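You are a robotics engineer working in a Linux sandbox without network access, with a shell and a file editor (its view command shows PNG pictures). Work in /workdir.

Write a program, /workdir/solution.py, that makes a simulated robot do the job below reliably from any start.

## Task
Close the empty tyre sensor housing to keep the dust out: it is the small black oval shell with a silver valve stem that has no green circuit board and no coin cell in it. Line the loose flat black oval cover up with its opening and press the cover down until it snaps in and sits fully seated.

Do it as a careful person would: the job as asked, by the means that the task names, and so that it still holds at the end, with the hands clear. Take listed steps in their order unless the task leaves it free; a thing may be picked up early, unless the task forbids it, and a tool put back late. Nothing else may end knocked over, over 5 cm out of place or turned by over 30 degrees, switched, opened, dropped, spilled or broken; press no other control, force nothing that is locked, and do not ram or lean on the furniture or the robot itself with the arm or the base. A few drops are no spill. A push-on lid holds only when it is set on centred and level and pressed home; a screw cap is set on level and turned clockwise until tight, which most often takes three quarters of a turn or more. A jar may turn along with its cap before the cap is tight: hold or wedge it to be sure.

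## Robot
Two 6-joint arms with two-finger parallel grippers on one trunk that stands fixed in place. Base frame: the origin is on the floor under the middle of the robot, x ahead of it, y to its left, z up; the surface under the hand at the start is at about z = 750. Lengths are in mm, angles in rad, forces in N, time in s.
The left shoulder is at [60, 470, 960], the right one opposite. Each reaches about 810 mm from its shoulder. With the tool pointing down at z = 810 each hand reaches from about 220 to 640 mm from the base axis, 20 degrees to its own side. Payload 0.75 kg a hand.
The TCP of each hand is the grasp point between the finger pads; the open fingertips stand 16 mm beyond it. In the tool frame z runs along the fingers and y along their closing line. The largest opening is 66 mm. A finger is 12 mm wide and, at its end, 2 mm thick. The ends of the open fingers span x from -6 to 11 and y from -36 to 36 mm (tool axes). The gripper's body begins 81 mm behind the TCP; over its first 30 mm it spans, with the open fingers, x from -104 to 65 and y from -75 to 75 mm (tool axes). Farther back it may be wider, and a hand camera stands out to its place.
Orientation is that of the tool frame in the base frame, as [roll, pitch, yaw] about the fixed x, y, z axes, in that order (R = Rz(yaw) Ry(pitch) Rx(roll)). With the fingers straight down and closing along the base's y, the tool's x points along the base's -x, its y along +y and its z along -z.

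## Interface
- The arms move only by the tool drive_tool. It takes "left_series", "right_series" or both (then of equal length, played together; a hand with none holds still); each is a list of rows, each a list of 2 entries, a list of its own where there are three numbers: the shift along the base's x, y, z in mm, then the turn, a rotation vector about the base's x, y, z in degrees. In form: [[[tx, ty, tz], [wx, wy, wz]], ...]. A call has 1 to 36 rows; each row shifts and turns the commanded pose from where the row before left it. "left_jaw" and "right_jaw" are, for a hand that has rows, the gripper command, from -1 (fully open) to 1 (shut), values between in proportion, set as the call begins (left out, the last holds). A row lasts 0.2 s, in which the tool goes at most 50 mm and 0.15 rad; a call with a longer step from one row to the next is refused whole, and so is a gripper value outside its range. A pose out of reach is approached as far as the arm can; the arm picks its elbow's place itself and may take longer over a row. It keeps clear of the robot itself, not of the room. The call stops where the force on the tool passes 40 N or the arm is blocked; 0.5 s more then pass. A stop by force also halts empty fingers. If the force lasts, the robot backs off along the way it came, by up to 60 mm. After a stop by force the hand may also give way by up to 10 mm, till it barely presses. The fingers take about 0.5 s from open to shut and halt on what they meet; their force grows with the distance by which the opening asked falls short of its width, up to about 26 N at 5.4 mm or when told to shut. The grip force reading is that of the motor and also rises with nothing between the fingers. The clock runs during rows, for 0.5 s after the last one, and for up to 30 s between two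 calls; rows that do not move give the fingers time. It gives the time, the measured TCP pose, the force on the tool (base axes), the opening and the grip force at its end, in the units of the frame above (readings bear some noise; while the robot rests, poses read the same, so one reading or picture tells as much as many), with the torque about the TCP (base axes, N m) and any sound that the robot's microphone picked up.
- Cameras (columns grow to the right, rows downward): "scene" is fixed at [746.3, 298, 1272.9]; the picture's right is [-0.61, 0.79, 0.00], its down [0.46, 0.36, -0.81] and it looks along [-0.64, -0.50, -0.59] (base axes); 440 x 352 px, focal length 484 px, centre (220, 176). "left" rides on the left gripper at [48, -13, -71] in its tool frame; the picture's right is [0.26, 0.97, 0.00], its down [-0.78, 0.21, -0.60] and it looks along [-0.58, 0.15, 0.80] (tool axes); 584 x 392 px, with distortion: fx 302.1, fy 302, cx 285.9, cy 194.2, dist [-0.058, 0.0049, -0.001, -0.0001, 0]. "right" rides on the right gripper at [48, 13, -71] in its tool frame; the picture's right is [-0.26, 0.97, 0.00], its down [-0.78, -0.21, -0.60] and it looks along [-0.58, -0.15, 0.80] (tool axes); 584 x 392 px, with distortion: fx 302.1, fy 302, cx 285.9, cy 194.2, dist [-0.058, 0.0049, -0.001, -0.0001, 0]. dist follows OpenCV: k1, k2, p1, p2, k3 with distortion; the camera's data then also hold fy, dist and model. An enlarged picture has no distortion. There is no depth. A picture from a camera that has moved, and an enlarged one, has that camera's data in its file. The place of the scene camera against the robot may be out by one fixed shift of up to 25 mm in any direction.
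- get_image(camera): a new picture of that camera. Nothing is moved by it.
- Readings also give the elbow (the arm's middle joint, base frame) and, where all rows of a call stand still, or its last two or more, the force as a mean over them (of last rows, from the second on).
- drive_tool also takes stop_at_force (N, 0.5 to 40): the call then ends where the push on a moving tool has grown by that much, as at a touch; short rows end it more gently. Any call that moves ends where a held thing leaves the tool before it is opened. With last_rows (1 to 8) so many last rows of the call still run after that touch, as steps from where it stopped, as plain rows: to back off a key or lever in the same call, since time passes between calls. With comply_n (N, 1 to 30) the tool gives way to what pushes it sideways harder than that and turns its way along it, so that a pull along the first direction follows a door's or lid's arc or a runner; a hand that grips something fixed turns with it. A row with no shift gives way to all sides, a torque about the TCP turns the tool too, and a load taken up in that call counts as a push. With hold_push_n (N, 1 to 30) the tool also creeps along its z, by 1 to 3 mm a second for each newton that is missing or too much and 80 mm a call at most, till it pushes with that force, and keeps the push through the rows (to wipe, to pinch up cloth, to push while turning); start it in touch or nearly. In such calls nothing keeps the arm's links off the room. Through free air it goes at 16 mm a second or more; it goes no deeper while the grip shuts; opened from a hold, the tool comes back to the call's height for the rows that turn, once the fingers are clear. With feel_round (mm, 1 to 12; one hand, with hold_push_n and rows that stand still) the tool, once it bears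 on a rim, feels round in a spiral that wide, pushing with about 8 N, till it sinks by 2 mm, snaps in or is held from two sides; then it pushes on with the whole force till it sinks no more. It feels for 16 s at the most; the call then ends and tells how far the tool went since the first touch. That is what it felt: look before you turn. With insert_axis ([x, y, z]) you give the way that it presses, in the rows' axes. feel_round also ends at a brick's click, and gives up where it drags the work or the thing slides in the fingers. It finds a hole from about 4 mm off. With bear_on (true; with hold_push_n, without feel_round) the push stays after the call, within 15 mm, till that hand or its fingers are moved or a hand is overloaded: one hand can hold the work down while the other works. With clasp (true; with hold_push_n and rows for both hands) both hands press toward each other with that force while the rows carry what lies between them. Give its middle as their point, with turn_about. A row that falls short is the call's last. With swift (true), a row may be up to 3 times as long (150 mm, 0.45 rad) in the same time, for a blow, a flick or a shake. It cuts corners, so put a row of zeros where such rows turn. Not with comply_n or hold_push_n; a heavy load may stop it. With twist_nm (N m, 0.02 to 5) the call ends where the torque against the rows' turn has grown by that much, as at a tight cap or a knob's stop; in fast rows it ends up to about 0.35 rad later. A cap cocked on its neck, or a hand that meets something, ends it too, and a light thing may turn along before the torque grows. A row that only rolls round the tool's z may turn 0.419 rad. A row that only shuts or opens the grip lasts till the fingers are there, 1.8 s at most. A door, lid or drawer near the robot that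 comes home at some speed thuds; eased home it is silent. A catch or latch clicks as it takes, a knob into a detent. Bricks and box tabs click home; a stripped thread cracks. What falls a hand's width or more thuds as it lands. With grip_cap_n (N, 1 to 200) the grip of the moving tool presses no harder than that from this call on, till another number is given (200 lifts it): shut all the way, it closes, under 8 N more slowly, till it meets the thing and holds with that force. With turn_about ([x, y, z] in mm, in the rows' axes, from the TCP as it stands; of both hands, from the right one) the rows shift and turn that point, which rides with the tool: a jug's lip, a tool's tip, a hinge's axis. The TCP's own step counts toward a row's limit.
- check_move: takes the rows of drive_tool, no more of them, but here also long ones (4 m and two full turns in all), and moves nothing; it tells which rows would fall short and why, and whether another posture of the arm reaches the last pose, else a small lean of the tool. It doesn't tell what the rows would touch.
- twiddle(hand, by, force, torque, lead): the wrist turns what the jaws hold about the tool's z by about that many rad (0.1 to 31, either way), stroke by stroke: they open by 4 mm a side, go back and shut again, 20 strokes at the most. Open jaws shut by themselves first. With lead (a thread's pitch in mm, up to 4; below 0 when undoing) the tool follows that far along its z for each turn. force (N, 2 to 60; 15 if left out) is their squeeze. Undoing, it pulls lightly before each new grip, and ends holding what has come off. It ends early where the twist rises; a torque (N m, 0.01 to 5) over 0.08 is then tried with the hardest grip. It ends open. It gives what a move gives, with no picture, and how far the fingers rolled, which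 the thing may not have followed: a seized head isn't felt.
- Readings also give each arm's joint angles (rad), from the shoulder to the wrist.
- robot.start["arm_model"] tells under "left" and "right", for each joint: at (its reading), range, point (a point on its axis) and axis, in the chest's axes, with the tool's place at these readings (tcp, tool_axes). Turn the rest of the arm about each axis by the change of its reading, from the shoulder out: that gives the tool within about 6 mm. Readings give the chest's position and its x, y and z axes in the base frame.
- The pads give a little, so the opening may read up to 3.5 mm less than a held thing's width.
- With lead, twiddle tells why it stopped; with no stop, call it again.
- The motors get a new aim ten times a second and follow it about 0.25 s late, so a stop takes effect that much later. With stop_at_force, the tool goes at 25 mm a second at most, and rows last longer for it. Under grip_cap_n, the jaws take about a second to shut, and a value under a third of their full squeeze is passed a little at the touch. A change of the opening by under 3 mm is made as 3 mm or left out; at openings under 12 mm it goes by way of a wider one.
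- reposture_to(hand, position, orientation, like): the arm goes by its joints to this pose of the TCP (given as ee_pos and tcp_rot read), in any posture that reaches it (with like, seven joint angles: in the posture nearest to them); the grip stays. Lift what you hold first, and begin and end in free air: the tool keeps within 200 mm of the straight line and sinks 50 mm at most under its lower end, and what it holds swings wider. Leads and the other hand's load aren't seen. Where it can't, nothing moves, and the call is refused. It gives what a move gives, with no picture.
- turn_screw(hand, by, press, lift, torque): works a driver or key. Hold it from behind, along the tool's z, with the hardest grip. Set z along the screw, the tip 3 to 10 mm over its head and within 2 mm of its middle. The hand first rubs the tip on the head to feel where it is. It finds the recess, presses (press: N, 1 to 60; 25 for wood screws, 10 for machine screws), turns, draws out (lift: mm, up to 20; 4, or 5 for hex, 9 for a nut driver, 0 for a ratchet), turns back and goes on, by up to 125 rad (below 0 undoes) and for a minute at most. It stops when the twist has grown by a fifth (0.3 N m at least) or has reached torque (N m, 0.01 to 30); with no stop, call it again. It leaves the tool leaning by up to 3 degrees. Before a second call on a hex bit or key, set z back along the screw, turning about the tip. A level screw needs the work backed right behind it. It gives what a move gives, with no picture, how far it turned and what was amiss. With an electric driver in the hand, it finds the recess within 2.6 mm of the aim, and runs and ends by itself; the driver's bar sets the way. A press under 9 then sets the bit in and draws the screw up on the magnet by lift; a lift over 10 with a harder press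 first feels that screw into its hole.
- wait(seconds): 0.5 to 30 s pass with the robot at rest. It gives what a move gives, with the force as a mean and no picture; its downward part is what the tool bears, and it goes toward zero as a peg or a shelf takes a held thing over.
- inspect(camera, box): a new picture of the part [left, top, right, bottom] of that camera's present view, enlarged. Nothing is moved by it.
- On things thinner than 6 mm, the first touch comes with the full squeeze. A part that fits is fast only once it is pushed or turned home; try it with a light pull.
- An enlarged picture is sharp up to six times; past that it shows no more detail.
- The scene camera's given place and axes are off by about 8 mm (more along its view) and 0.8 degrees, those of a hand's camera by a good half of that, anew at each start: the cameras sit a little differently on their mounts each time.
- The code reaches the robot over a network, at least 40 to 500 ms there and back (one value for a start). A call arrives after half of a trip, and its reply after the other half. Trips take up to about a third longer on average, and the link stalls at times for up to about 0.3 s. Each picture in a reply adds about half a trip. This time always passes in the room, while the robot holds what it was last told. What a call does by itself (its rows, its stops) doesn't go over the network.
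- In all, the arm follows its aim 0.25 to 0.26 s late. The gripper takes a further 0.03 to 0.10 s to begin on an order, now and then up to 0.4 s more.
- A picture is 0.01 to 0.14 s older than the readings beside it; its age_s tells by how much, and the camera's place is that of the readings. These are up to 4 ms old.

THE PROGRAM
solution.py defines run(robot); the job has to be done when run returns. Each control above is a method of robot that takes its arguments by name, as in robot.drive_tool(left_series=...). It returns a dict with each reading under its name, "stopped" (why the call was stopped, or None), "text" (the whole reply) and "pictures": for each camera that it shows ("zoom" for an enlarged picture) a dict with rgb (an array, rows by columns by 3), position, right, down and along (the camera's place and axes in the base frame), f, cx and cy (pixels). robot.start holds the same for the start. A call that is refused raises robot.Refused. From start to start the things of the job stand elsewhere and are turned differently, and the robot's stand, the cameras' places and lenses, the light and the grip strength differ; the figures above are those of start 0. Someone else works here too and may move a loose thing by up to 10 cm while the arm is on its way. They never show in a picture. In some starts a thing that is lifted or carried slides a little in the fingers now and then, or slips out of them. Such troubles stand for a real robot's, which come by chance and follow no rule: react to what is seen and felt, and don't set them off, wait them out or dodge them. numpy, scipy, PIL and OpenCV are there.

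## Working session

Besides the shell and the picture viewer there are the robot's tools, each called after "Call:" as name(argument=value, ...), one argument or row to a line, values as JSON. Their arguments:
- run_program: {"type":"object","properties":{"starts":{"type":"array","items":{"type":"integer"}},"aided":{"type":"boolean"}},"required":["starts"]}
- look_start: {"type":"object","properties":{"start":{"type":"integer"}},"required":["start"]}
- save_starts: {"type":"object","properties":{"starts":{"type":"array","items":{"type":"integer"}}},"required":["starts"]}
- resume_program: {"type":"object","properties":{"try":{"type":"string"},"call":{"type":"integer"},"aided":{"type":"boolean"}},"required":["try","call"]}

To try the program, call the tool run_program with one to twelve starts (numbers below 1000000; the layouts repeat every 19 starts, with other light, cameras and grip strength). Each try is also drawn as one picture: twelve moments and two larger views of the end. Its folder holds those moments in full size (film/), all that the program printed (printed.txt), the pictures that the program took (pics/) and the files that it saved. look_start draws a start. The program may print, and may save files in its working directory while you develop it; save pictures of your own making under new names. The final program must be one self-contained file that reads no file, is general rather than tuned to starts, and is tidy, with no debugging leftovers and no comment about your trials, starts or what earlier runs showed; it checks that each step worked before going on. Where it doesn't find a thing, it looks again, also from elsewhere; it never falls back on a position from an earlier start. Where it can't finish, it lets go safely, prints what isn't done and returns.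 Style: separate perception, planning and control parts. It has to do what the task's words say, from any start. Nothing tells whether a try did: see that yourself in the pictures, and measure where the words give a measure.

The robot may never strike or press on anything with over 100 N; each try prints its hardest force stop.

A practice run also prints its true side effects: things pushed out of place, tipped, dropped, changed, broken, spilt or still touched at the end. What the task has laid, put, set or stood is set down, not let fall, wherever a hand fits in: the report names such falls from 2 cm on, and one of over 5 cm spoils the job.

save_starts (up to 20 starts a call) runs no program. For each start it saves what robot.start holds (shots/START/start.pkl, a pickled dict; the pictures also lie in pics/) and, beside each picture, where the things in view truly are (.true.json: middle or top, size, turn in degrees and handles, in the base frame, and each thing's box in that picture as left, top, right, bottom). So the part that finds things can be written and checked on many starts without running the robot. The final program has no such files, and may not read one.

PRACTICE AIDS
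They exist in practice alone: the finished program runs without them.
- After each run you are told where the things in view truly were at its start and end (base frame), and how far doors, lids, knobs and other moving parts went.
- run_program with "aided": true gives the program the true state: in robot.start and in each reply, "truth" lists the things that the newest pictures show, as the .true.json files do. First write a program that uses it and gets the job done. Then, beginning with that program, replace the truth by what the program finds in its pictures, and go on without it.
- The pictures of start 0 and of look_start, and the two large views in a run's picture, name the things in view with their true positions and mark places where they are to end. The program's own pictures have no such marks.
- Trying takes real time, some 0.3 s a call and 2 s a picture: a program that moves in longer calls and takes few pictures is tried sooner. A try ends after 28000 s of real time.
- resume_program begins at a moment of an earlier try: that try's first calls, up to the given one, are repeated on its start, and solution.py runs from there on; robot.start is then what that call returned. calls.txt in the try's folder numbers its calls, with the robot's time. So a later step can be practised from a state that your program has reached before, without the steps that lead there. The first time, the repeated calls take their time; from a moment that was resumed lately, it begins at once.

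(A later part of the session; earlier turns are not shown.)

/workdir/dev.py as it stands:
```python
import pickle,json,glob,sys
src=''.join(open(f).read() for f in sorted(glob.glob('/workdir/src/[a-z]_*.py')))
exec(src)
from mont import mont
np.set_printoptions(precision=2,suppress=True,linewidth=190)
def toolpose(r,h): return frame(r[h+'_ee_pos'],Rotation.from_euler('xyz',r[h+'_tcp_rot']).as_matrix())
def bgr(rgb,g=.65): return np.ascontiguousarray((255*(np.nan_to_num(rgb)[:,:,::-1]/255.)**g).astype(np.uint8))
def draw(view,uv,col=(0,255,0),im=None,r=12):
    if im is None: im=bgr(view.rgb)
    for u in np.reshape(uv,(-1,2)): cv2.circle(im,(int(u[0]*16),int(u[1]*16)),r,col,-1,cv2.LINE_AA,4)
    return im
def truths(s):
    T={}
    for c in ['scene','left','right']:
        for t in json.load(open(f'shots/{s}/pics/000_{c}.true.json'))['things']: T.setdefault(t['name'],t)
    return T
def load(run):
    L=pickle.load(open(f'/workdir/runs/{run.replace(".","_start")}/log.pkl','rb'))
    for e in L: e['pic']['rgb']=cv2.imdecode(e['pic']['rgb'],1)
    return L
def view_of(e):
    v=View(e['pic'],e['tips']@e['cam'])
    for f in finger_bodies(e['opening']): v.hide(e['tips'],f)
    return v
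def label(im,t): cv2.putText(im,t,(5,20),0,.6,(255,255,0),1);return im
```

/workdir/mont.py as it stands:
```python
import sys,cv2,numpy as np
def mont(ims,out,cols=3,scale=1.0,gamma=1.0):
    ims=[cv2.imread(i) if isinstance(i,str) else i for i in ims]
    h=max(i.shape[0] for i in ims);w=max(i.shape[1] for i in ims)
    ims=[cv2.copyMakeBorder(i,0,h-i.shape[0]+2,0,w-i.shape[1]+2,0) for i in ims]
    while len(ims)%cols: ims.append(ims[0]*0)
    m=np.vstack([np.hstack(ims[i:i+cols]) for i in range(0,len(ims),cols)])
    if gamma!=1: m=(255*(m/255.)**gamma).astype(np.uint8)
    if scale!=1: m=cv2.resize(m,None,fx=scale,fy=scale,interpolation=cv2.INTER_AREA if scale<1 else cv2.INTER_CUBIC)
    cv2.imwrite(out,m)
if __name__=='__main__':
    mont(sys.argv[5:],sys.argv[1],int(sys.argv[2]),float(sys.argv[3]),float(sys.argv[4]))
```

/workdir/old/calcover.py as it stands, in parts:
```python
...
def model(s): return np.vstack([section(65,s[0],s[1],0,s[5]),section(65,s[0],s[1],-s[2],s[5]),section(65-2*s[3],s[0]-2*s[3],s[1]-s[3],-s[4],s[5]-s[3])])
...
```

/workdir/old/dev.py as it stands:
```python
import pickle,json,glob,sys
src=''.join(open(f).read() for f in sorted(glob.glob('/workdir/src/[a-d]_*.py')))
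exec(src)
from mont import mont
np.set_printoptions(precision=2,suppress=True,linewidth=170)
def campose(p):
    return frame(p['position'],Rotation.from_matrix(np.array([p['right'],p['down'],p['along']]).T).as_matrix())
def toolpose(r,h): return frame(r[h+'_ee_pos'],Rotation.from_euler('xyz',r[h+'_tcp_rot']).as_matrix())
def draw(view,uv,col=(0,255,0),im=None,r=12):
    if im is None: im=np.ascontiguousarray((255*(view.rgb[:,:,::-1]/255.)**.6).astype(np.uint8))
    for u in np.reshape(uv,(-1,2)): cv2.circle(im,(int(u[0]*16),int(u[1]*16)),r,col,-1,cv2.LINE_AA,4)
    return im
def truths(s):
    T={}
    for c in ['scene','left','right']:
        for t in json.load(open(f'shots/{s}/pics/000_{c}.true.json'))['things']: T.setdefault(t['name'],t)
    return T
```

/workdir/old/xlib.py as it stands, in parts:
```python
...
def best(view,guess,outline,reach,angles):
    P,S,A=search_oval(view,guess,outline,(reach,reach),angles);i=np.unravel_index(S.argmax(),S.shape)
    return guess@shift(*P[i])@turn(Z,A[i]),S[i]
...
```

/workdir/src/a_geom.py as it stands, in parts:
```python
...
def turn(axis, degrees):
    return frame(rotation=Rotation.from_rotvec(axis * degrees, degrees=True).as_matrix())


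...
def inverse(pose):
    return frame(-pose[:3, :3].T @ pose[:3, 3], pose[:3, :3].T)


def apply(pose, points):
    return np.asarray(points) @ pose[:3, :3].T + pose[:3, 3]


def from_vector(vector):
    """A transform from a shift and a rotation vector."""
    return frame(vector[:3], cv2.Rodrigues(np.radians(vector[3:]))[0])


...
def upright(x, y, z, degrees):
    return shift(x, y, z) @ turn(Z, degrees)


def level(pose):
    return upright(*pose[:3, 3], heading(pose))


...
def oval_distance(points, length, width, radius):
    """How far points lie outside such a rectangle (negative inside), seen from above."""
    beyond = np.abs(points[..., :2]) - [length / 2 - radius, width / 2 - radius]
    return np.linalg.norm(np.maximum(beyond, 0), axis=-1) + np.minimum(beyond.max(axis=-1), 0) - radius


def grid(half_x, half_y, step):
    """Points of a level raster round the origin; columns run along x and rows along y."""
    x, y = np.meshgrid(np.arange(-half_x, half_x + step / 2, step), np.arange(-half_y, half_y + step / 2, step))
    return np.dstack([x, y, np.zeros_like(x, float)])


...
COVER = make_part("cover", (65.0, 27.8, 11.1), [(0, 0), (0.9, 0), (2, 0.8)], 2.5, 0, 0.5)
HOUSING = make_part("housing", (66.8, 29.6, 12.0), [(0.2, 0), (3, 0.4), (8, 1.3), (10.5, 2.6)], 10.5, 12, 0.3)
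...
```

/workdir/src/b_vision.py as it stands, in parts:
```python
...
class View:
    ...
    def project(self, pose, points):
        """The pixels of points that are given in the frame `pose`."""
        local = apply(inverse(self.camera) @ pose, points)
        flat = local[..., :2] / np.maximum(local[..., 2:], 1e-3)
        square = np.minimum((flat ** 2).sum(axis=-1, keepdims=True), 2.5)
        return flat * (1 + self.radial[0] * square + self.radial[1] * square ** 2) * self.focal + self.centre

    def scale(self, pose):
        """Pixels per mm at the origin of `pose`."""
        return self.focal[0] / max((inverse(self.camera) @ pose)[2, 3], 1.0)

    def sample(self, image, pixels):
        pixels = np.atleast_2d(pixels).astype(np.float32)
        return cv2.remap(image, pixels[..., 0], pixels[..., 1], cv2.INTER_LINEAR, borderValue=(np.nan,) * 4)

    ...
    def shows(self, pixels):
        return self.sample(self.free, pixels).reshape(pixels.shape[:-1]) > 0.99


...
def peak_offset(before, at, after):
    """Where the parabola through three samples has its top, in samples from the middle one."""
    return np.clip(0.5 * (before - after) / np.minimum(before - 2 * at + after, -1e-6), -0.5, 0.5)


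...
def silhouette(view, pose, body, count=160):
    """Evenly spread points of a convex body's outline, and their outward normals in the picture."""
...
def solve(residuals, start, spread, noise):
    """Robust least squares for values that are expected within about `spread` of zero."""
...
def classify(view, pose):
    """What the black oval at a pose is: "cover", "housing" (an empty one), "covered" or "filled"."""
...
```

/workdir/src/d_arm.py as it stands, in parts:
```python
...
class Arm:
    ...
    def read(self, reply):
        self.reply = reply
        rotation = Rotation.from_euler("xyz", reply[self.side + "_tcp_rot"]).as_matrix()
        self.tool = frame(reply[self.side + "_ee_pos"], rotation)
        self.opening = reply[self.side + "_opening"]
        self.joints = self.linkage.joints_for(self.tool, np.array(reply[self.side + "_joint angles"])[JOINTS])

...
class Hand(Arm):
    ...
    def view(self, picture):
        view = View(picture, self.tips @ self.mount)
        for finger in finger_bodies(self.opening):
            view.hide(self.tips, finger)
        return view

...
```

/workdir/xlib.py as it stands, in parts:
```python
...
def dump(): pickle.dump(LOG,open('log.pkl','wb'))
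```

View /workdir/v/a.png

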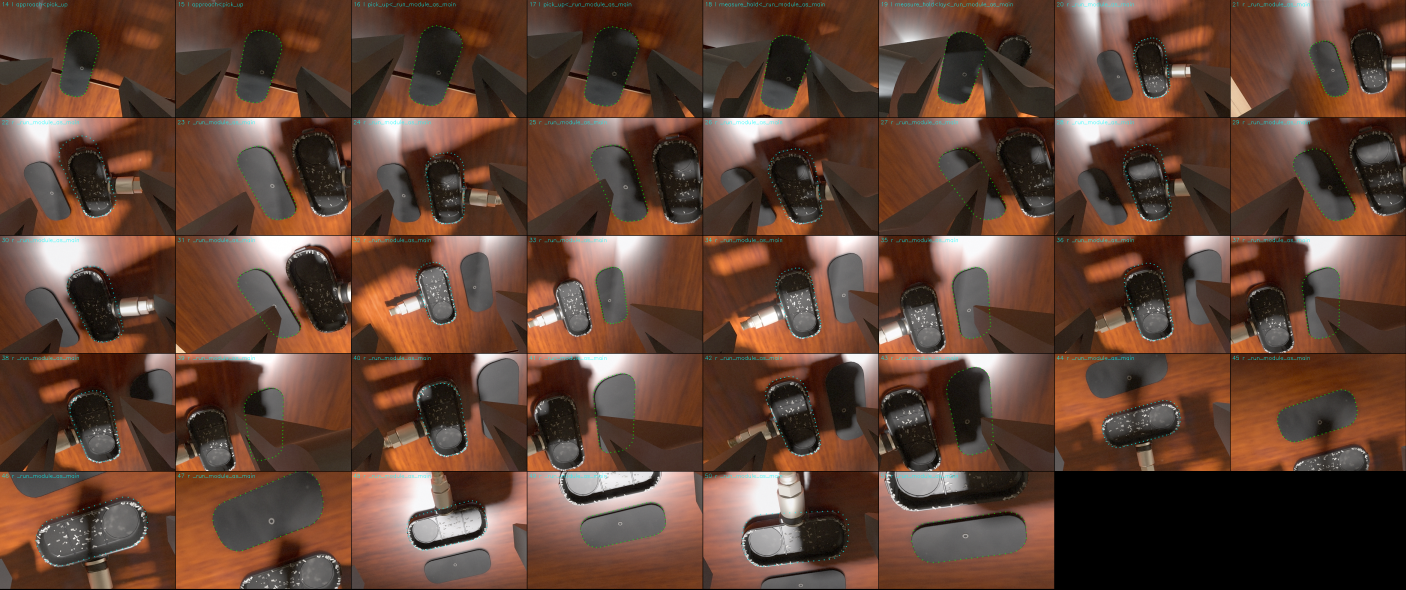

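```bash
cd /workdir && cat > t8.py <<'EOF'
from dev import *
o=[];cache={}
for a in sys.argv[1:]:
    r,i=a.split(':');L=cache.setdefault(r,None) or load(r);cache[r]=L
    e=L[int(i)];v=view_of(e);name,P=e['fits'][-1];part=COVER if name=='cover' else HOUSING
    px=v.project(P,silhouette(v,P,part.body,60)[0]);c=px.mean(0);k=min(420/np.ptp(px[:,1]),380/np.ptp(px[:,0]))*.85
    M_=np.array([[k,0,200-k*c[0]],[0,k,220-k*c[1]]]);t=lambda p:p@M_[:,:2].T+M_[:,2]
    w=lambda im:cv2.warpAffine(im,M_,(400,440),flags=cv2.INTER_CUBIC)
    o+=[label(w(bgr(v.rgb,.6)),a),draw(v,t(px),im=w(cv2.cvtColor((255*np.clip(v.table,0,1)).astype(np.uint8),cv2.COLOR_GRAY2BGR)),r=16)]
mont(o,'v/a.png',4,1)
EOF
python3 t8.py 025.2:20 025.2:22 025.2:24 025.2:30 025.2:34 025.2:50 025.2:31 025.2:48
```

```text
(no output)
```

View /workdir/v/a.png

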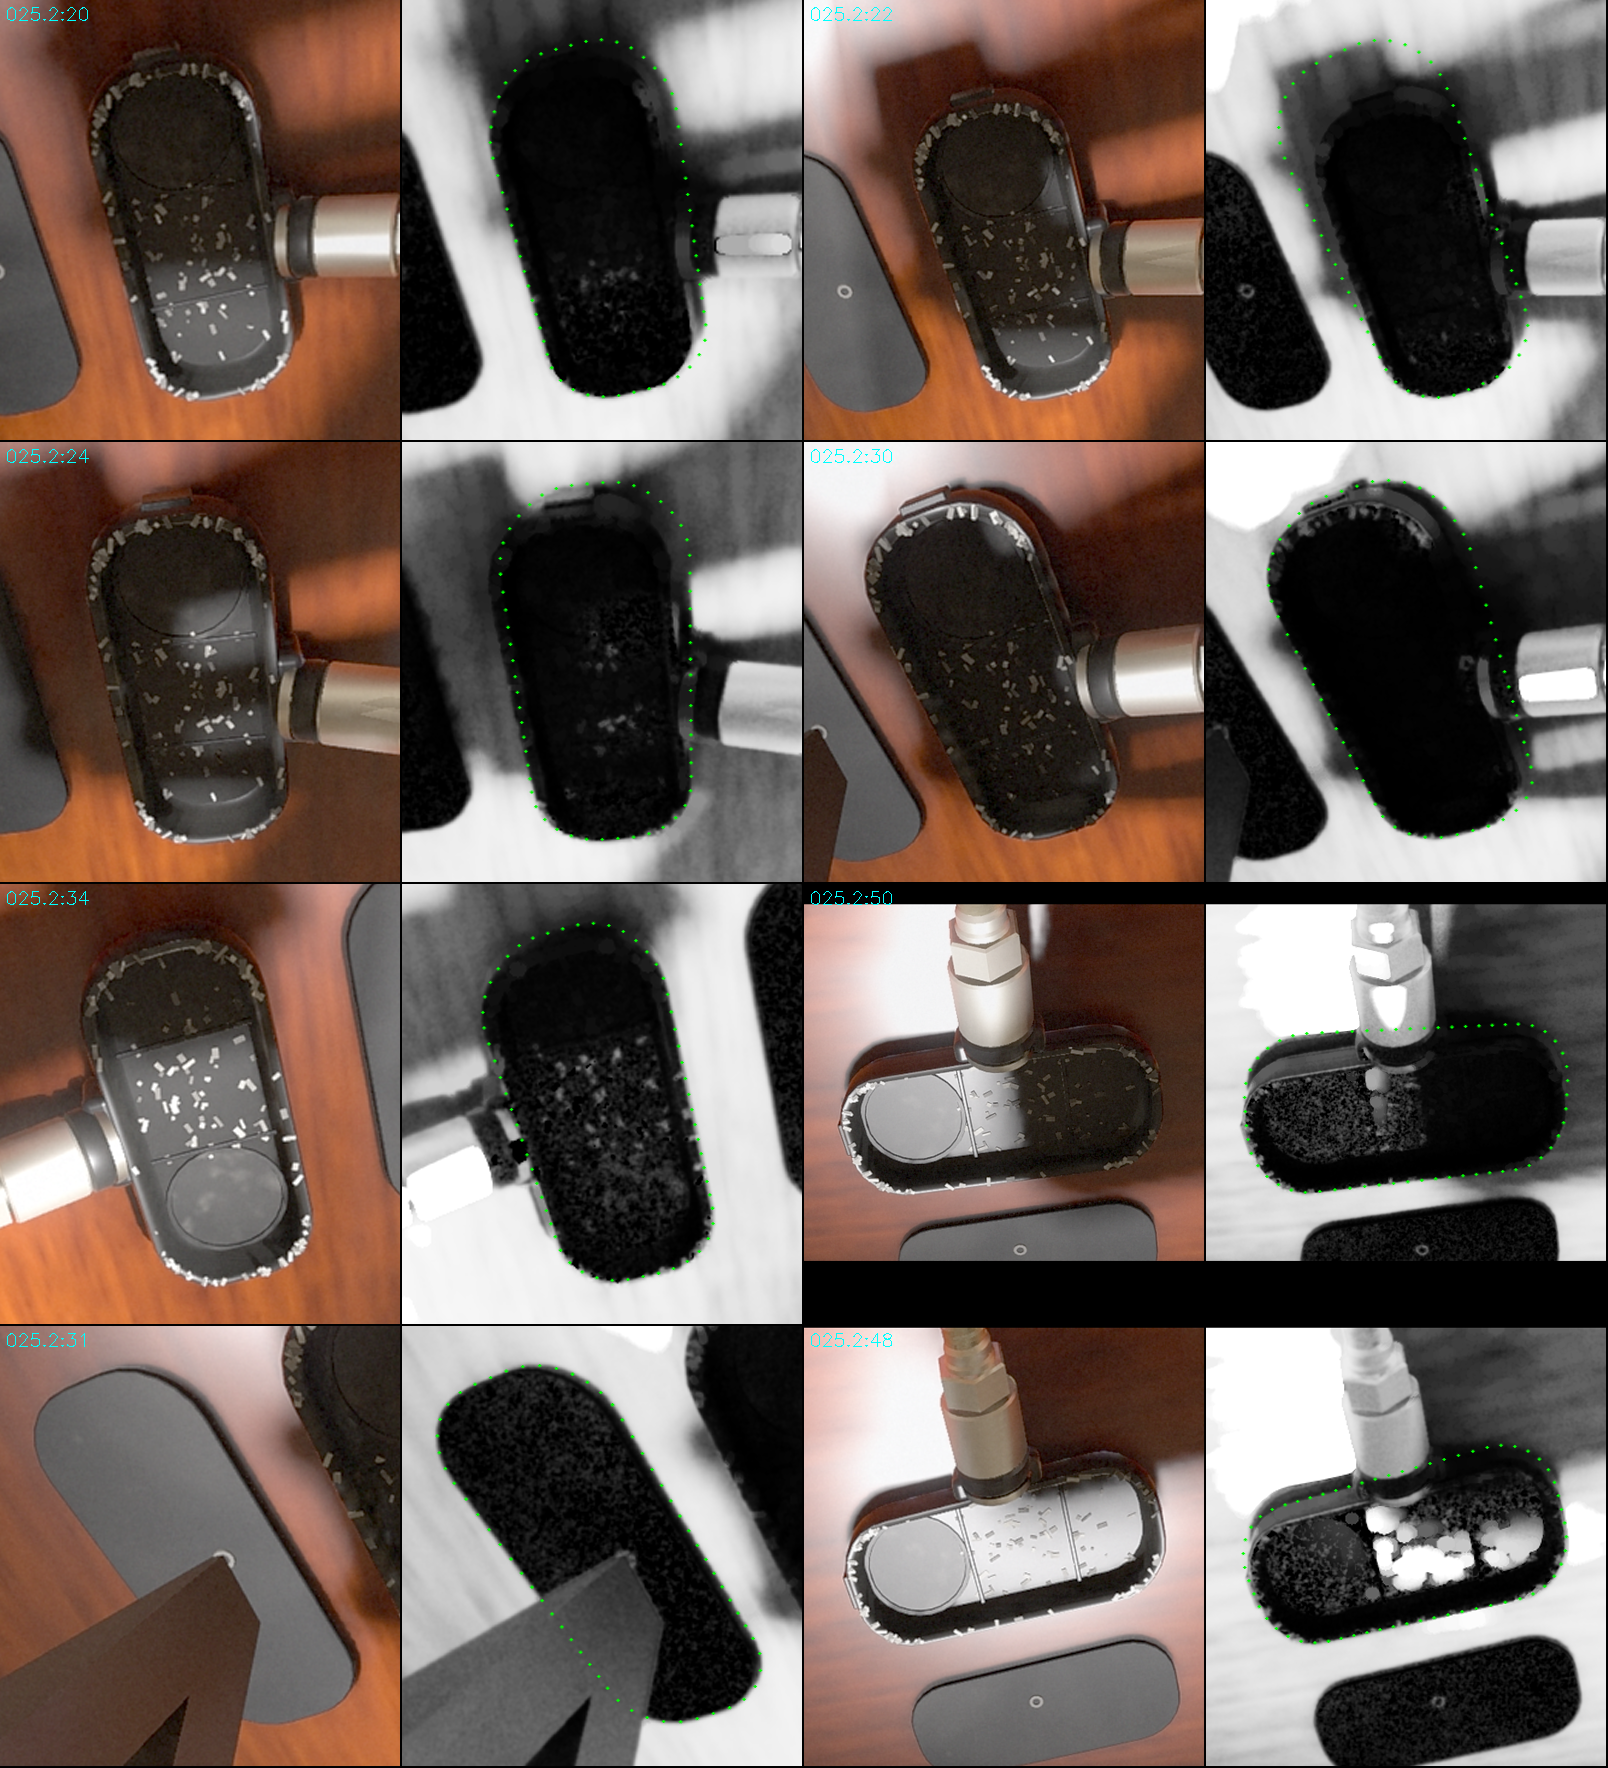

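```bash
cd /workdir && cat > t9.py <<'EOF'
from dev import *
o=[]
for r in ('021.1','021.3','021.7','021.11','021.13','021.16','025.2','025.6','025.10','024.5','024.29'):
    try: L=load(r)
    except Exception as ex: print(r,ex);continue
    for i,e in enumerate(L[:14]):
        f=[p for n,p in e.get('fits',[]) if n=='housing']
        if not f: continue
        v=view_of(e);P=f[-1]
        if classify(v,P)!='housing' or v.shows(v.project(P,HOUSING.body)).mean()<.9: continue
        im=bgr(v.sample(v.rgb,v.project(P,grid(38,20,.15))),.6)
        o.append(label(im,f'{r}:{i}'));break
mont(o,'v/a.png',3,1)
EOF
python3 t9.py; python3 -c "import matplotlib; print(matplotlib.__version__)"
```

```text
Traceback (most recent call last):
  File "<string>", line 1, in <module>
    import matplotlib; print(matplotlib.__version__)
    ^^^^^^^^^^^^^^^^^
ModuleNotFoundError: No module named 'matplotlib'
```

View /workdir/v/a.png

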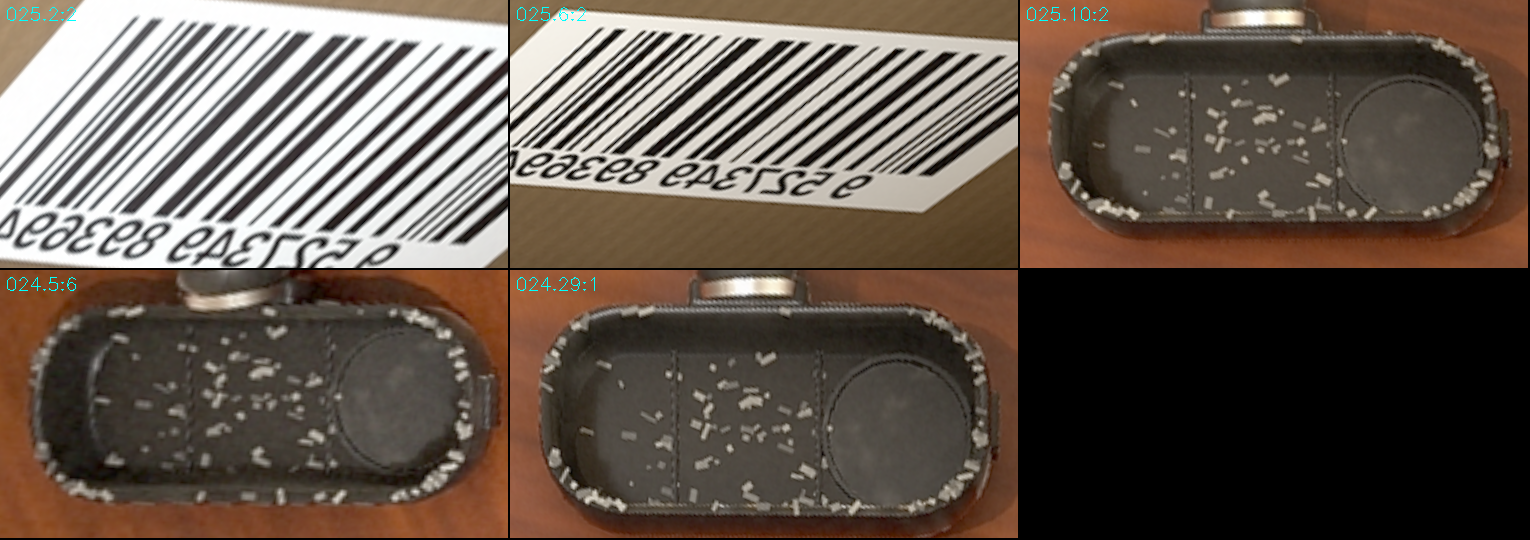

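```bash
cd /workdir && cat > speck.py <<'EOF'
def speck_map(view, scale):
    """How strongly each pixel belongs to a small light speck, from 0 to 1."""
    light = np.log(cv2.GaussianBlur(view.rgb[..., 1] + view.rgb[..., 2], (0, 0), 0.7) + 16)
    size = 2 * int(1.4 * scale) + 1
    raised = cv2.morphologyEx(light, cv2.MORPH_TOPHAT, cv2.getStructuringElement(cv2.MORPH_ELLIPSE, (size, size)))
    return np.clip(raised / 0.5 - 0.15, 0, 1) * view.free

def targets(view,specks,pose,points,blur):
    sigma=blur*view.scale(pose)
    smooth=cv2.GaussianBlur(specks,(0,0),sigma)
    field=np.dstack([smooth,*np.gradient(smooth)[::-1]])
    px=view.project(pose,points);s=np.nan_to_num(view.sample(field,px)[0])
    return px+sigma**2*s[:,1:]/(s[:,:1]+.02),s[:,0]

def fit_specks(view,specks,points,guess,spread,blurs,n=6):
    values=np.zeros(6);scale=view.scale(guess)
    for blur in blurs:
        sigma=blur*scale
        smooth=cv2.GaussianBlur(specks,(0,0),sigma)
        field=np.dstack([smooth,*np.gradient(smooth)[::-1]])
        for _ in range(n):
            px=view.project(guess@from_vector(values),points)
            s=np.nan_to_num(view.sample(field,px)[0])
            goal=px+1.5*sigma**2*s[:,1:]/(s[:,:1]+.02);w=np.sqrt(s[:,:1])
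            values=solve(lambda v:((view.project(guess@from_vector(v),points)-goal)*w).ravel(),values,spread,.4*sigma)
    return guess@from_vector(values),s[:,0]
EOF
cat > t10.py <<'EOF'
from dev import *
exec(open('speck.py').read())
o=[];cache={}
for a in sys.argv[1:]:
    r,i=a.split(':');L=cache.setdefault(r,None) or load(r);cache[r]=L
    e=L[int(i)];v=view_of(e);name,P=e['fits'][-1]
    S=speck_map(v,v.scale(P));px=v.project(P,grid(38,20,.17)*[1,-1,1])
    o+=[label(bgr(v.sample(v.rgb,px),.6),a),cv2.cvtColor(np.uint8(255*np.nan_to_num(v.sample(S,px))),cv2.COLOR_GRAY2BGR)]
mont(o,'v/a.png',4,.9)
EOF
python3 t10.py 024.29:23 024.29:37 025.2:20 025.2:24 025.2:34 025.2:50 024.5:36 024.5:6 025.6:15 025.10:2
```

```text
(no output)
```

View /workdir/v/a.png

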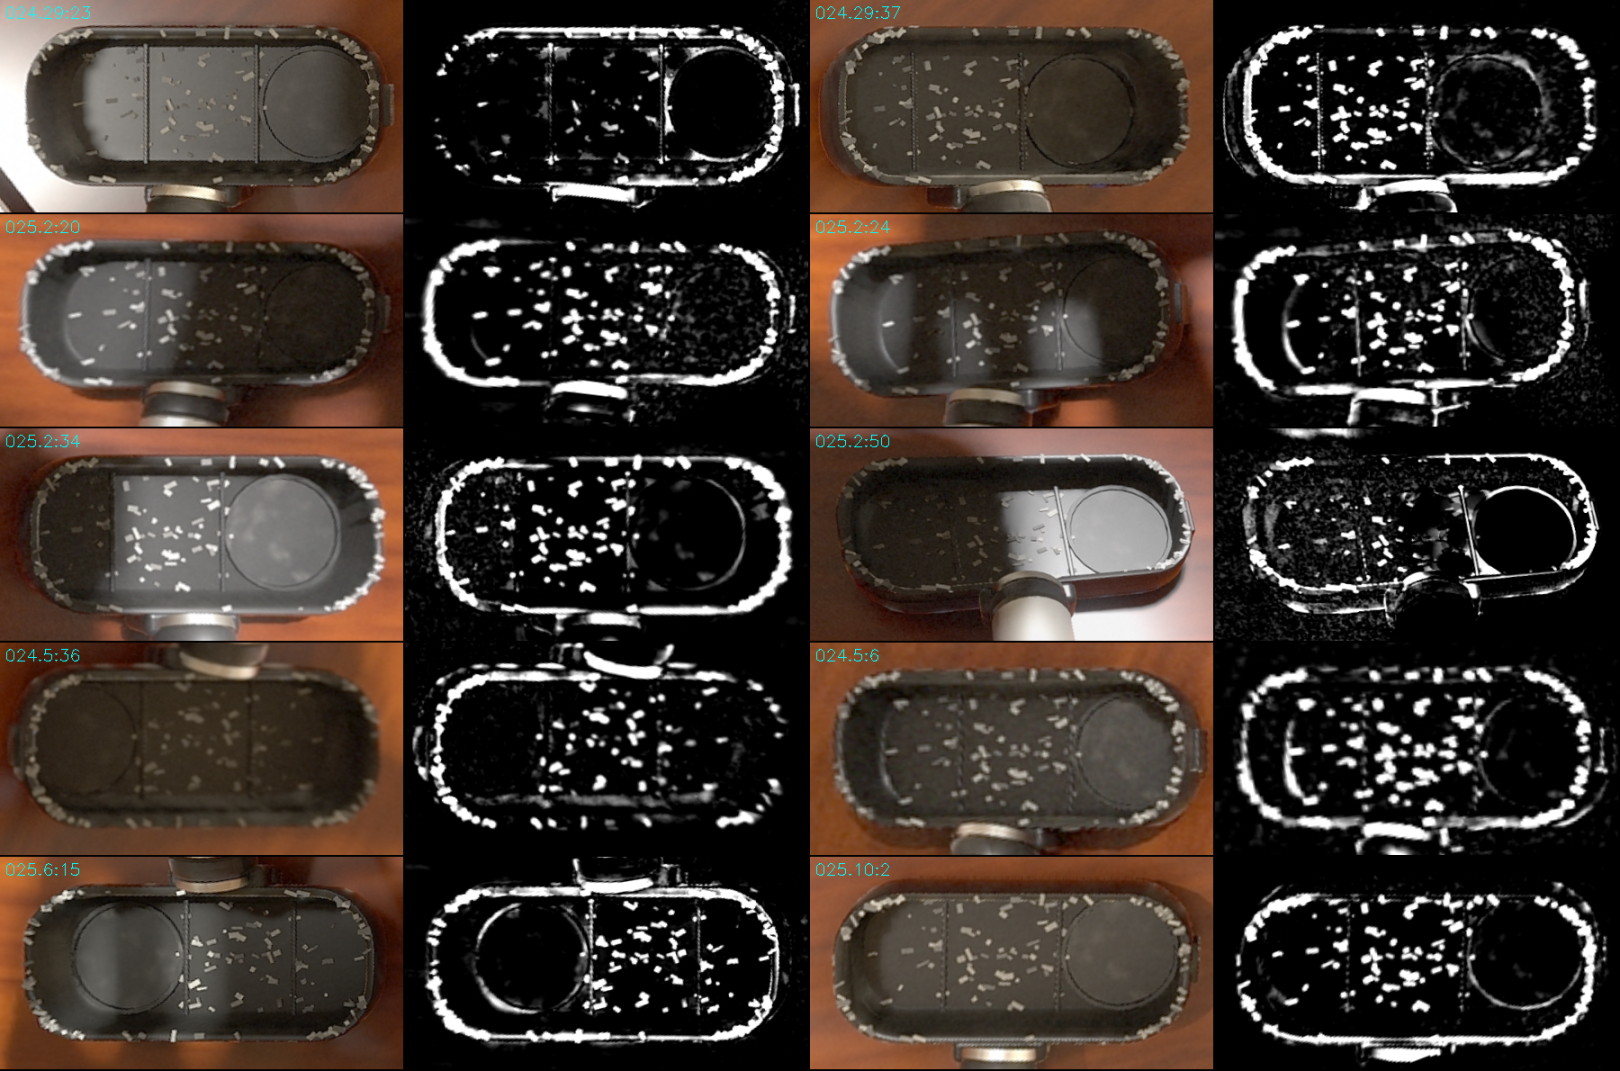

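```bash
cd /workdir && python3 - <<'EOF'
s=open('speck.py').read()
s=s[s.index('def targets'):]
s='''def speck_map(view, scale):
    """How strongly each pixel is the middle of a light speck, from 0 to 1; lines and edges give nothing."""
    sigma = 0.42 * scale
    light = cv2.GaussianBlur(np.log(view.rgb[..., 1] + view.rgb[..., 2] + 16), (0, 0), sigma)
    xx, yy, xy = (cv2.Sobel(light, cv2.CV_32F, *order) * sigma ** 2 / 4 for order in ((2, 0), (0, 2), (1, 1)))
    bulge = np.maximum(-(xx + yy) / 2 - np.hypot((xx - yy) / 2, xy), 0)
    return bulge / (bulge + 0.05) * view.free

'''+s
open('speck.py','w').write(s)
EOF
python3 t10.py 024.29:23 024.29:37 025.2:20 025.2:24 025.2:34 025.2:50 024.5:36 024.5:6 025.6:15 025.10:2
```

```text
(no output)
```

View /workdir/v/a.png

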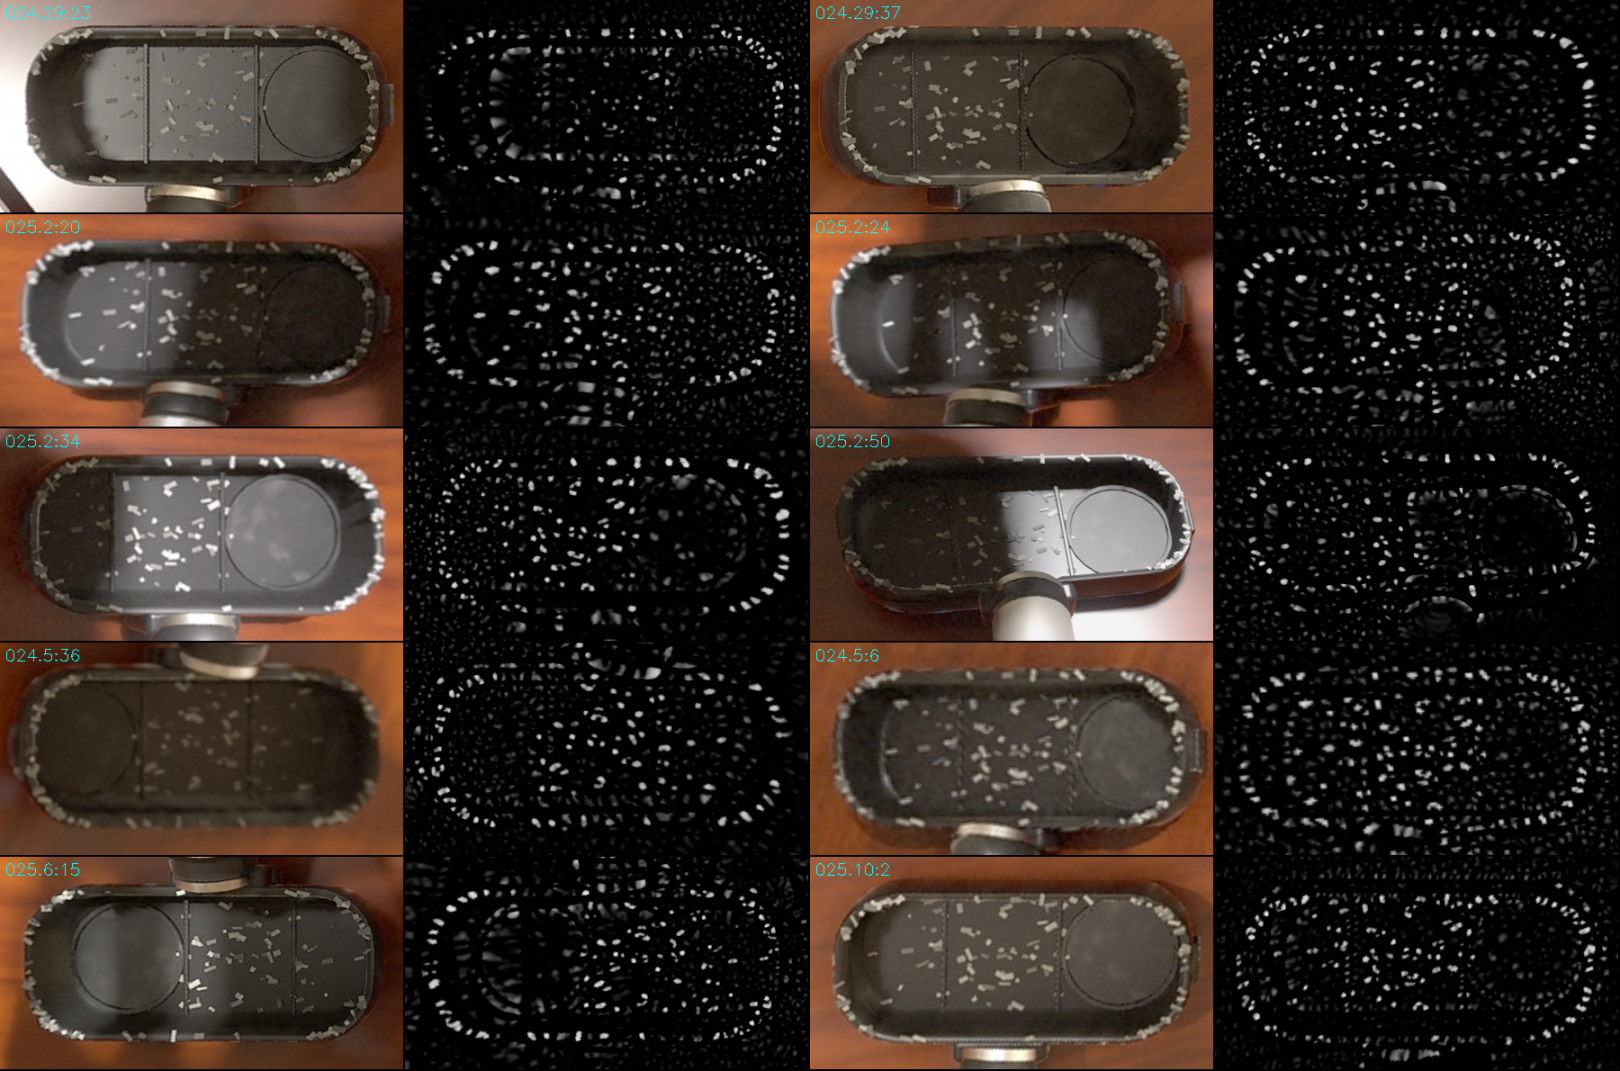

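```bash
cd /workdir && cat > speck.py <<'EOF'
from scipy.spatial import cKDTree
def find_specks(view, scale):
    """The pixels at the middle of light specks; lines and edges give none."""
    sigma = 0.45 * scale
    light = cv2.GaussianBlur(np.log(view.rgb[..., 1] + view.rgb[..., 2] + 30), (0, 0), sigma)
    xx, yy, xy = (cv2.Sobel(light, cv2.CV_32F, *order) * sigma ** 2 / 4 for order in ((2, 0), (0, 2), (1, 1)))
    bulge = cv2.GaussianBlur(np.maximum(-(xx + yy) / 2 - np.hypot((xx - yy) / 2, xy), 0), (0, 0), sigma / 2)
    peaks = (bulge == cv2.dilate(bulge, np.ones((5, 5)))) & (bulge > 0.012) & (view.free > 0)
    rows, columns = np.add(np.nonzero(peaks[1:-1, 1:-1]), 1)
    return np.c_[columns + peak_offset(*(bulge[rows, columns + k] for k in (-1, 0, 1))),
                 rows + peak_offset(*(bulge[rows + k, columns] for k in (-1, 0, 1)))]

def cast(view,pose,pixels,heights):
    camera=inverse(pose)@view.camera
    rays=np.c_[(pixels-view.centre)/view.focal,np.ones(len(pixels))]@camera[:3,:3].T
    return camera[:2,3]+rays[:,:2]/rays[:,2:]*(np.reshape(heights,(-1,1,1))-camera[2,3])

def vote(view,specks,model,guess,reach,angles,heights,count):
    out=[];n=int(reach/.5)
    for h in heights:
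        places=cast(view,guess,specks,model[:,2]+h)
        for a in angles:
            cells=np.round((places-apply(turn(Z,a),model)[:,None,:2])/.5).astype(int).reshape(-1,2)+n
            cells=cells[((cells>=0)&(cells<=2*n)).all(axis=1)]
            votes=np.bincount(cells[:,0]*(2*n+1)+cells[:,1],minlength=(2*n+1)**2).reshape(2*n+1,-1).astype(np.float32)
            votes=cv2.GaussianBlur(votes,(0,0),.9)-cv2.GaussianBlur(votes,(0,0),3)
            x,y=np.unravel_index(votes.argmax(),votes.shape)
            out.append((votes.max(),guess@upright((x-n)*.5,(y-n)*.5,h,a)))
    return [p for s,p in sorted(out,key=lambda t:-t[0])[:count]]

def fit_specks(view,specks,model,guess,spread,reaches=(1.2,1.2,.9,.9,.6,.5,.5)):
    values,scale,tree=np.zeros(6),view.scale(guess),cKDTree(specks)
    for reach in reaches:
        px=view.project(guess@from_vector(values),model)
        d,j=tree.query(px);vis=view.shows(px);ok=(d<reach*scale)&vis
        if ok.sum()<5: return guess,0,ok,j
        values=solve(lambda v:(view.project(guess@from_vector(v),model[ok])-specks[j[ok]]).ravel(),values,spread,reach*scale/3)
    return guess@from_vector(values),((d<.35*scale)&vis).sum()/vis.sum(),ok,j
EOF
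cat > m1.py <<'EOF'
from dev import *
exec(open('speck.py').read())
V=[]
for r,lim in (('024.29',99),('024.5',99),('025.2',99),('025.10',99),('025.6',17),('023.29',99),('023.5',99),('022.29',99),('022.5',99)):
    try: L=load(r)
    except Exception as ex: continue
    for i,e in enumerate(L[:lim]):
        f=[p for n,p in e.get('fits',[]) if n=='housing']
        if not f or 'dist' in e['pic']: continue
        v=view_of(e);P=level(f[-1])
        if v.scale(P)<1.8: continue
        V.append(dict(id=f'{r}:{i}',v=v,P=P,fit=f[-1],sp=find_specks(v,v.scale(P)),e=e,pair=L[i+1] if 'pair' in e else None))
print(len(V))
by={d['id']:d for d in V}
B=by['024.29:37'];A=by['024.29:1']
def fromview(d,D):
    rim=cast(d['v'],d['fit'],d['sp'],0)[0];fl=cast(d['v'],d['fit'],d['sp'],-D)[0]
    od=oval_distance(rim,*HOUSING.outline);isr=(od>-3)&(od<.5)&~((abs(rim[:,0])<10)&(rim[:,1]<0))
    isf=(od<-3)&(fl[:,0]<9)&(abs(fl[:,1])<11)
    return np.r_[np.c_[rim[isr],np.zeros(isr.sum())],np.c_[fl[isf],np.full(isf.sum(),-D)]]
for D in (6,7,8,9,10):
    m=fromview(B,D);r=[]
    for k in ('024.29:1','024.29:23','025.2:20','024.5:36'):
        d=by[k];best=max((fit_specks(d['v'],d['sp'],m,g,np.array([3,3,8,4,4,3])) for g in vote(d['v'],d['sp'],m,d['P'],12,np.r_[-9:10:3,171:190:3],(-8,0,8),4)),key=lambda t:t[1]);r.append(round(best[1],2))
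    print(D,len(m),r)
pickle.dump((V,fromview(B,8)),open('/tmp/V.pkl','wb'))
EOF
time python3 m1.py
```

```text
122
6 127 [np.float64(0.4), np.float64(0.23), np.float64(0.39), np.float64(0.33)]
7 127 [np.float64(0.4), np.float64(0.24), np.float64(0.39), np.float64(0.34)]
8 126 [np.float64(0.53), np.float64(0.34), np.float64(0.52), np.float64(0.4)]
9 121 [np.float64(0.51), np.float64(0.36), np.float64(0.51), np.float64(0.36)]
10 118 [np.float64(0.42), np.float64(0.25), np.float64(0.36), np.float64(0.31)]
real	0m7.667s
user	0m5.392s
sys	0m2.462s
```

```bash
cd /workdir && cat > m2.py <<'EOF'
from dev import *
exec(open('speck.py').read())
V,m=pickle.load(open('/tmp/V.pkl','rb'));m[m[:,2]<-1,2]=-8.5
SP=np.array([3,3,8,6,6,3])
def locate(d,m):
    return max((fit_specks(d['v'],d['sp'],m,g,SP) for g in vote(d['v'],d['sp'],m,d['P'],14,np.r_[-12:13:3,168:193:3],(-16,-8,0,8),5)),key=lambda t:t[1])
def peaks(V,z,band):
    acc=np.zeros((400,800),np.float32);vis=np.zeros_like(acc)
    G=grid(39.95,19.95,.1)+[0,0,z]
    for d in V:
        if d['s']<.3: continue
        p=cast(d['v'],d['H'],d['sp'],z)[0];c=np.round((p+[39.95,19.95])/.1).astype(int);c=c[(c[:,0]>=0)&(c[:,0]<800)&(c[:,1]>=0)&(c[:,1]<400)]
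        np.add.at(acc,(c[:,1],c[:,0]),1)
    acc=cv2.GaussianBlur(acc,(0,0),2)*2*np.pi*4/sum(d['s']>=.3 for d in V)
    pk=(acc==cv2.dilate(acc,np.ones((9,9))))&(acc>.16)&band(G)
    return G[pk],acc
for it in range(8):
    for d in V:
        if it in(0,2,5): d['H'],d['s'],d['ok'],d['j']=locate(d,m)
        else: d['H'],d['s'],d['ok'],d['j']=fit_specks(d['v'],d['sp'],m,d['H'],SP,(.8,.6,.5,.5))
    s=np.array([d['s'] for d in V]);print(it,len(m),np.percentile(s,[5,25,50,75]),(s>=.3).sum())
    if it in(1,3):
        a,ia=peaks(V,np.median(m[m[:,2]>-4,2]),lambda G:abs(oval_distance(G,*HOUSING.outline)+1.2)<2);b,ib=peaks(V,np.median(m[m[:,2]<-4,2]),lambda G:(G[...,0]<12)&(oval_distance(G,*HOUSING.outline)<-3))
        m=np.r_[a,b];cv2.imwrite('v/a.png',np.clip(np.vstack([ia,ib])*500,0,255));continue
    zl={True:np.median(m[m[:,2]>-4,2]),False:np.median(m[m[:,2]<-4,2])};rate=[]
    for i in range(len(m)):
        obs=[d for d in V if d['s']>=.3 and d['ok'][i]];rate.append(len(obs)/(s>=.3).sum())
        if len(obs)<6: continue
        A=[];b=[]
        for d in obs:
            c=(inverse(d['H'])@d['v'].camera)[:3,3];p=np.r_[cast(d['v'],d['H'],d['sp'][[d['j'][i]]],m[i,2])[0,0],m[i,2]];u=(p-c)/np.linalg.norm(p-c)
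            Q=np.eye(3)-np.outer(u,u);w=1/(1+(np.linalg.norm(Q@(p-m[i]))/.25)**2);A.append(Q*w);b.append(Q@p*w)
        W=np.diag([0,0,.5]);m[i]=np.linalg.solve(sum(A)+W,sum(b)+W@[0,0,zl[bool(m[i,2]>-4)]])
    if it==4: m=m[np.array(rate)>.35]
print(np.c_[m,rate].round(2).tolist())
print([(d['id'],round(float(d['s']),2)) for d in V if d['s']<.45])
pickle.dump((V,m,rate),open('/tmp/V2.pkl','wb'))
EOF
time python3 m2.py
```

```text
0 126 [0.12 0.4  0.48 0.58] 98
1 126 [0.11 0.43 0.54 0.63] 99
2 127 [0.11 0.59 0.7  0.75] 105
3 127 [0.1  0.62 0.72 0.77] 105
4 133 [0.12 0.61 0.68 0.74] 105
5 123 [0.12 0.64 0.75 0.8 ] 106
6 123 [0.13 0.64 0.75 0.8 ] 106
7 123 [0.13 0.64 0.75 0.8 ] 106
[[-16.22, -14.0, -0.06, 0.77], [17.47, -13.65, 0.41, 0.85], [3.8, -13.6, 0.33, 0.94], [22.38, -13.53, 0.55, 0.99], [-19.96, -13.6, -0.08, 0.94], [-17.48, -13.39, -0.21, 0.75], [25.38, -13.23, -0.03, 0.88], [-25.63, -12.89, -0.13, 0.48], [24.87, -12.68, 0.51, 0.63], [27.9, -12.18, -0.62, 0.6], [26.91, -12.09, -0.16, 0.9], [-27.42, -11.65, -0.3, 0.78], [-26.04, -11.65, -0.11, 0.55], [30.03, -10.37, -0.59, 0.95], [29.15, -10.14, 0.03, 0.71], [-29.38, -9.41, -0.04, 0.91], [32.07, -7.84, -0.2, 0.81], [-30.5, -7.68, -0.2, 0.81], [31.01, -7.44, 0.23, 0.83], [-31.72, -6.81, -0.16, 0.39], [-30.17, -6.37, 0.04, 0.4], [32.24, -5.82, 0.25, 0.99], [-31.56, -5.39, -0.11, 0.65], [32.37, -3.97, 0.24, 0.78], [-32.15, -2.98, -0.28, 0.63], [32.55, 0.07, -0.1, 0.78], [32.84, 1.84, -0.19, 0.97], [31.94, 3.42, -0.12, 0.65], [33.15, 4.28, -0.52, 0.88], [-30.53, 6.38, -0.09, 0.92], [30.99, 7.65, -0.02, 0.83], [-31.02, 7.83, -0.19, 0.56], [32.08, 8.06, -0.37, 0.76], [-28.92, 9.07, -0.05, 0.78], [29.77, 9.51, -0.03, 0.96], [31.17, 9.49, -0.18, 0.83], [-29.65, 10.18, 0.12, 0.6], [-27.86, 11.02, -0.04, 0.91], [29.82, 11.02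, 0.11, 0.74], [27.78, 11.31, 0.02, 0.72], [29.0, 12.1, 0.14, 0.51], [-24.84, 12.28, 0.06, 0.93], [27.44, 12.37, 0.28, 0.77], [-25.9, 13.13, -0.03, 0.42], [25.57, 13.16, 0.07, 0.96], [5.2, 13.29, -0.29, 0.82], [23.58, 13.39, -0.2, 0.75], [-21.06, 13.59, -0.4, 0.89], [14.37, 13.48, -0.23, 0.87], [-23.12, 13.72, -0.0, 0.91], [-6.8, 13.78, -0.38, 0.98], [0.31, 13.82, -0.25, 0.92], [11.18, 13.85, -0.31, 0.96], [22.49, 14.04, -0.1, 0.85], [5.3, 14.42, -0.3, 0.62], [13.69, 14.34, -0.34, 0.46], [0.88, -11.06, -8.48, 0.75], [-12.44, -10.5, -8.59, 0.4], [-0.44, -10.38, -8.5, 0.68], [-5.23, -10.22, -8.15, 0.71], [-24.32, -9.73, -8.06, 0.71], [-8.13, -9.39, -8.26, 0.82], [7.37, -8.53, -8.48, 0.42], [-14.9, -8.47, -8.4, 0.9], [8.93, -8.42, -8.49, 0.74], [-13.06, -8.14, -8.47, 0.91], [-6.73, -7.0, -8.43, 0.9], [-22.1, -6.9, -8.2, 0.75], [-4.73, -6.9, -8.32, 0.49], [-2.23, -6.28, -8.36, 0.75], [0.23, -5.53, -8.4, 0.84], [-10.29, -5.31, -8.31, 0.93], [-1.22, -4.6, -8.44, 0.95], [-3.4, -4.1, -8.34, 0.92], [-8.8, -3.43, -8.36, 0.9], [2.76, -3.3, -8.29, 0.82], [6.27, -3.13, -8.51, 0.94], [-18.61, -2.39, -8.23, 0.57], [-16.37, -2.42, -8.27, 0.87], [8.98, -2.34, -8.12, 0.42], [-10.81, -1.18, -8.2, 0.92], [-1.43, -0.85, -8.29, 0.74], [-8.92, -0.76, -8.29, 0.81], [3.04, -0.72, -8.46, 0.97], [9.74, -0.68, -8.45, 0.98], [-3.17, -0.5, -8.28, 0.43], [1.41, -0.5, -8.16, 0.51], [-6.17, -0.45, -8.3, 0.72], [7.2, -0.1, -8.39, 0.84], [-27.13, -0.08, -8.23, 0.61], [-21.4, 0.46, -8.74, 0.67], [-9.5, 0.44, -8.31, 0.78], [-20.54, 0.55, -8.11, 0.71], [-0.78, 0.58, -8.41, 0.93], [-3.14, 0.7, -8.48, 0.92], [3.73, 1.31, -8.35, 0.9], [-16.44, 1.65, -8.66, 0.75], [-14.97, 1.72, -8.46, 0.77], [-5.6, 2.3, -8.35, 0.96], [10.82, 2.37, -8.6, 0.59], [3.4, 2.43, -8.29, 0.4], [-7.46, 4.32, -8.31, 0.68], [8.93, 4.39, -8.46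, 0.99], [-16.04, 4.75, -8.45, 0.71], [-9.97, 4.78, -8.37, 0.86], [-18.05, 5.15, -8.25, 0.58], [5.85, 5.17, -8.5, 0.74], [6.88, 5.74, -8.58, 0.87], [4.4, 6.4, -8.36, 0.86], [10.78, 6.44, -8.01, 0.48], [-20.72, 7.52, -8.49, 0.7], [-13.42, 7.61, -8.34, 0.47], [-2.93, 7.89, -8.36, 0.93], [-15.35, 8.57, -8.51, 0.68], [-11.17, 9.17, -8.32, 0.7], [-25.87, 9.33, -8.6, 0.66], [-1.76, 9.72, -8.43, 0.84], [5.48, 9.76, -8.42, 0.68], [8.95, 9.84, -8.53, 0.94], [6.71, 10.14, -8.55, 0.72], [-17.63, 10.27, -8.56, 0.63], [2.65, 10.62, -8.39, 0.83], [-7.22, 10.79, -8.5, 0.52]]
[('024.29:14', 0.41), ('024.29:19', 0.45), ('024.29:20', 0.37), ('024.29:29', 0.42), ('024.5:3', 0.15), ('024.5:11', 0.17), ('024.5:12', 0.12), ('024.5:19', 0.11), ('024.5:20', 0.12), ('024.5:27', 0.08), ('024.5:28', 0.19), ('025.2:2', 0.14), ('025.2:3', 0.14), ('025.2:5', 0.18), ('025.2:6', 0.13), ('025.2:48', 0.33), ('025.6:1', 0.11), ('025.6:2', 0.13), ('025.6:7', 0.0), ('025.6:8', 0.14), ('023.5:3', 0.11)][ WARN:0@18.583] global loadsave.cpp:1063 imwrite_ Unsupported depth image for selected encoder is fallbacked to CV_8U.

real	0m55.999s
user	0m54.572s
sys	0m1.584s
```

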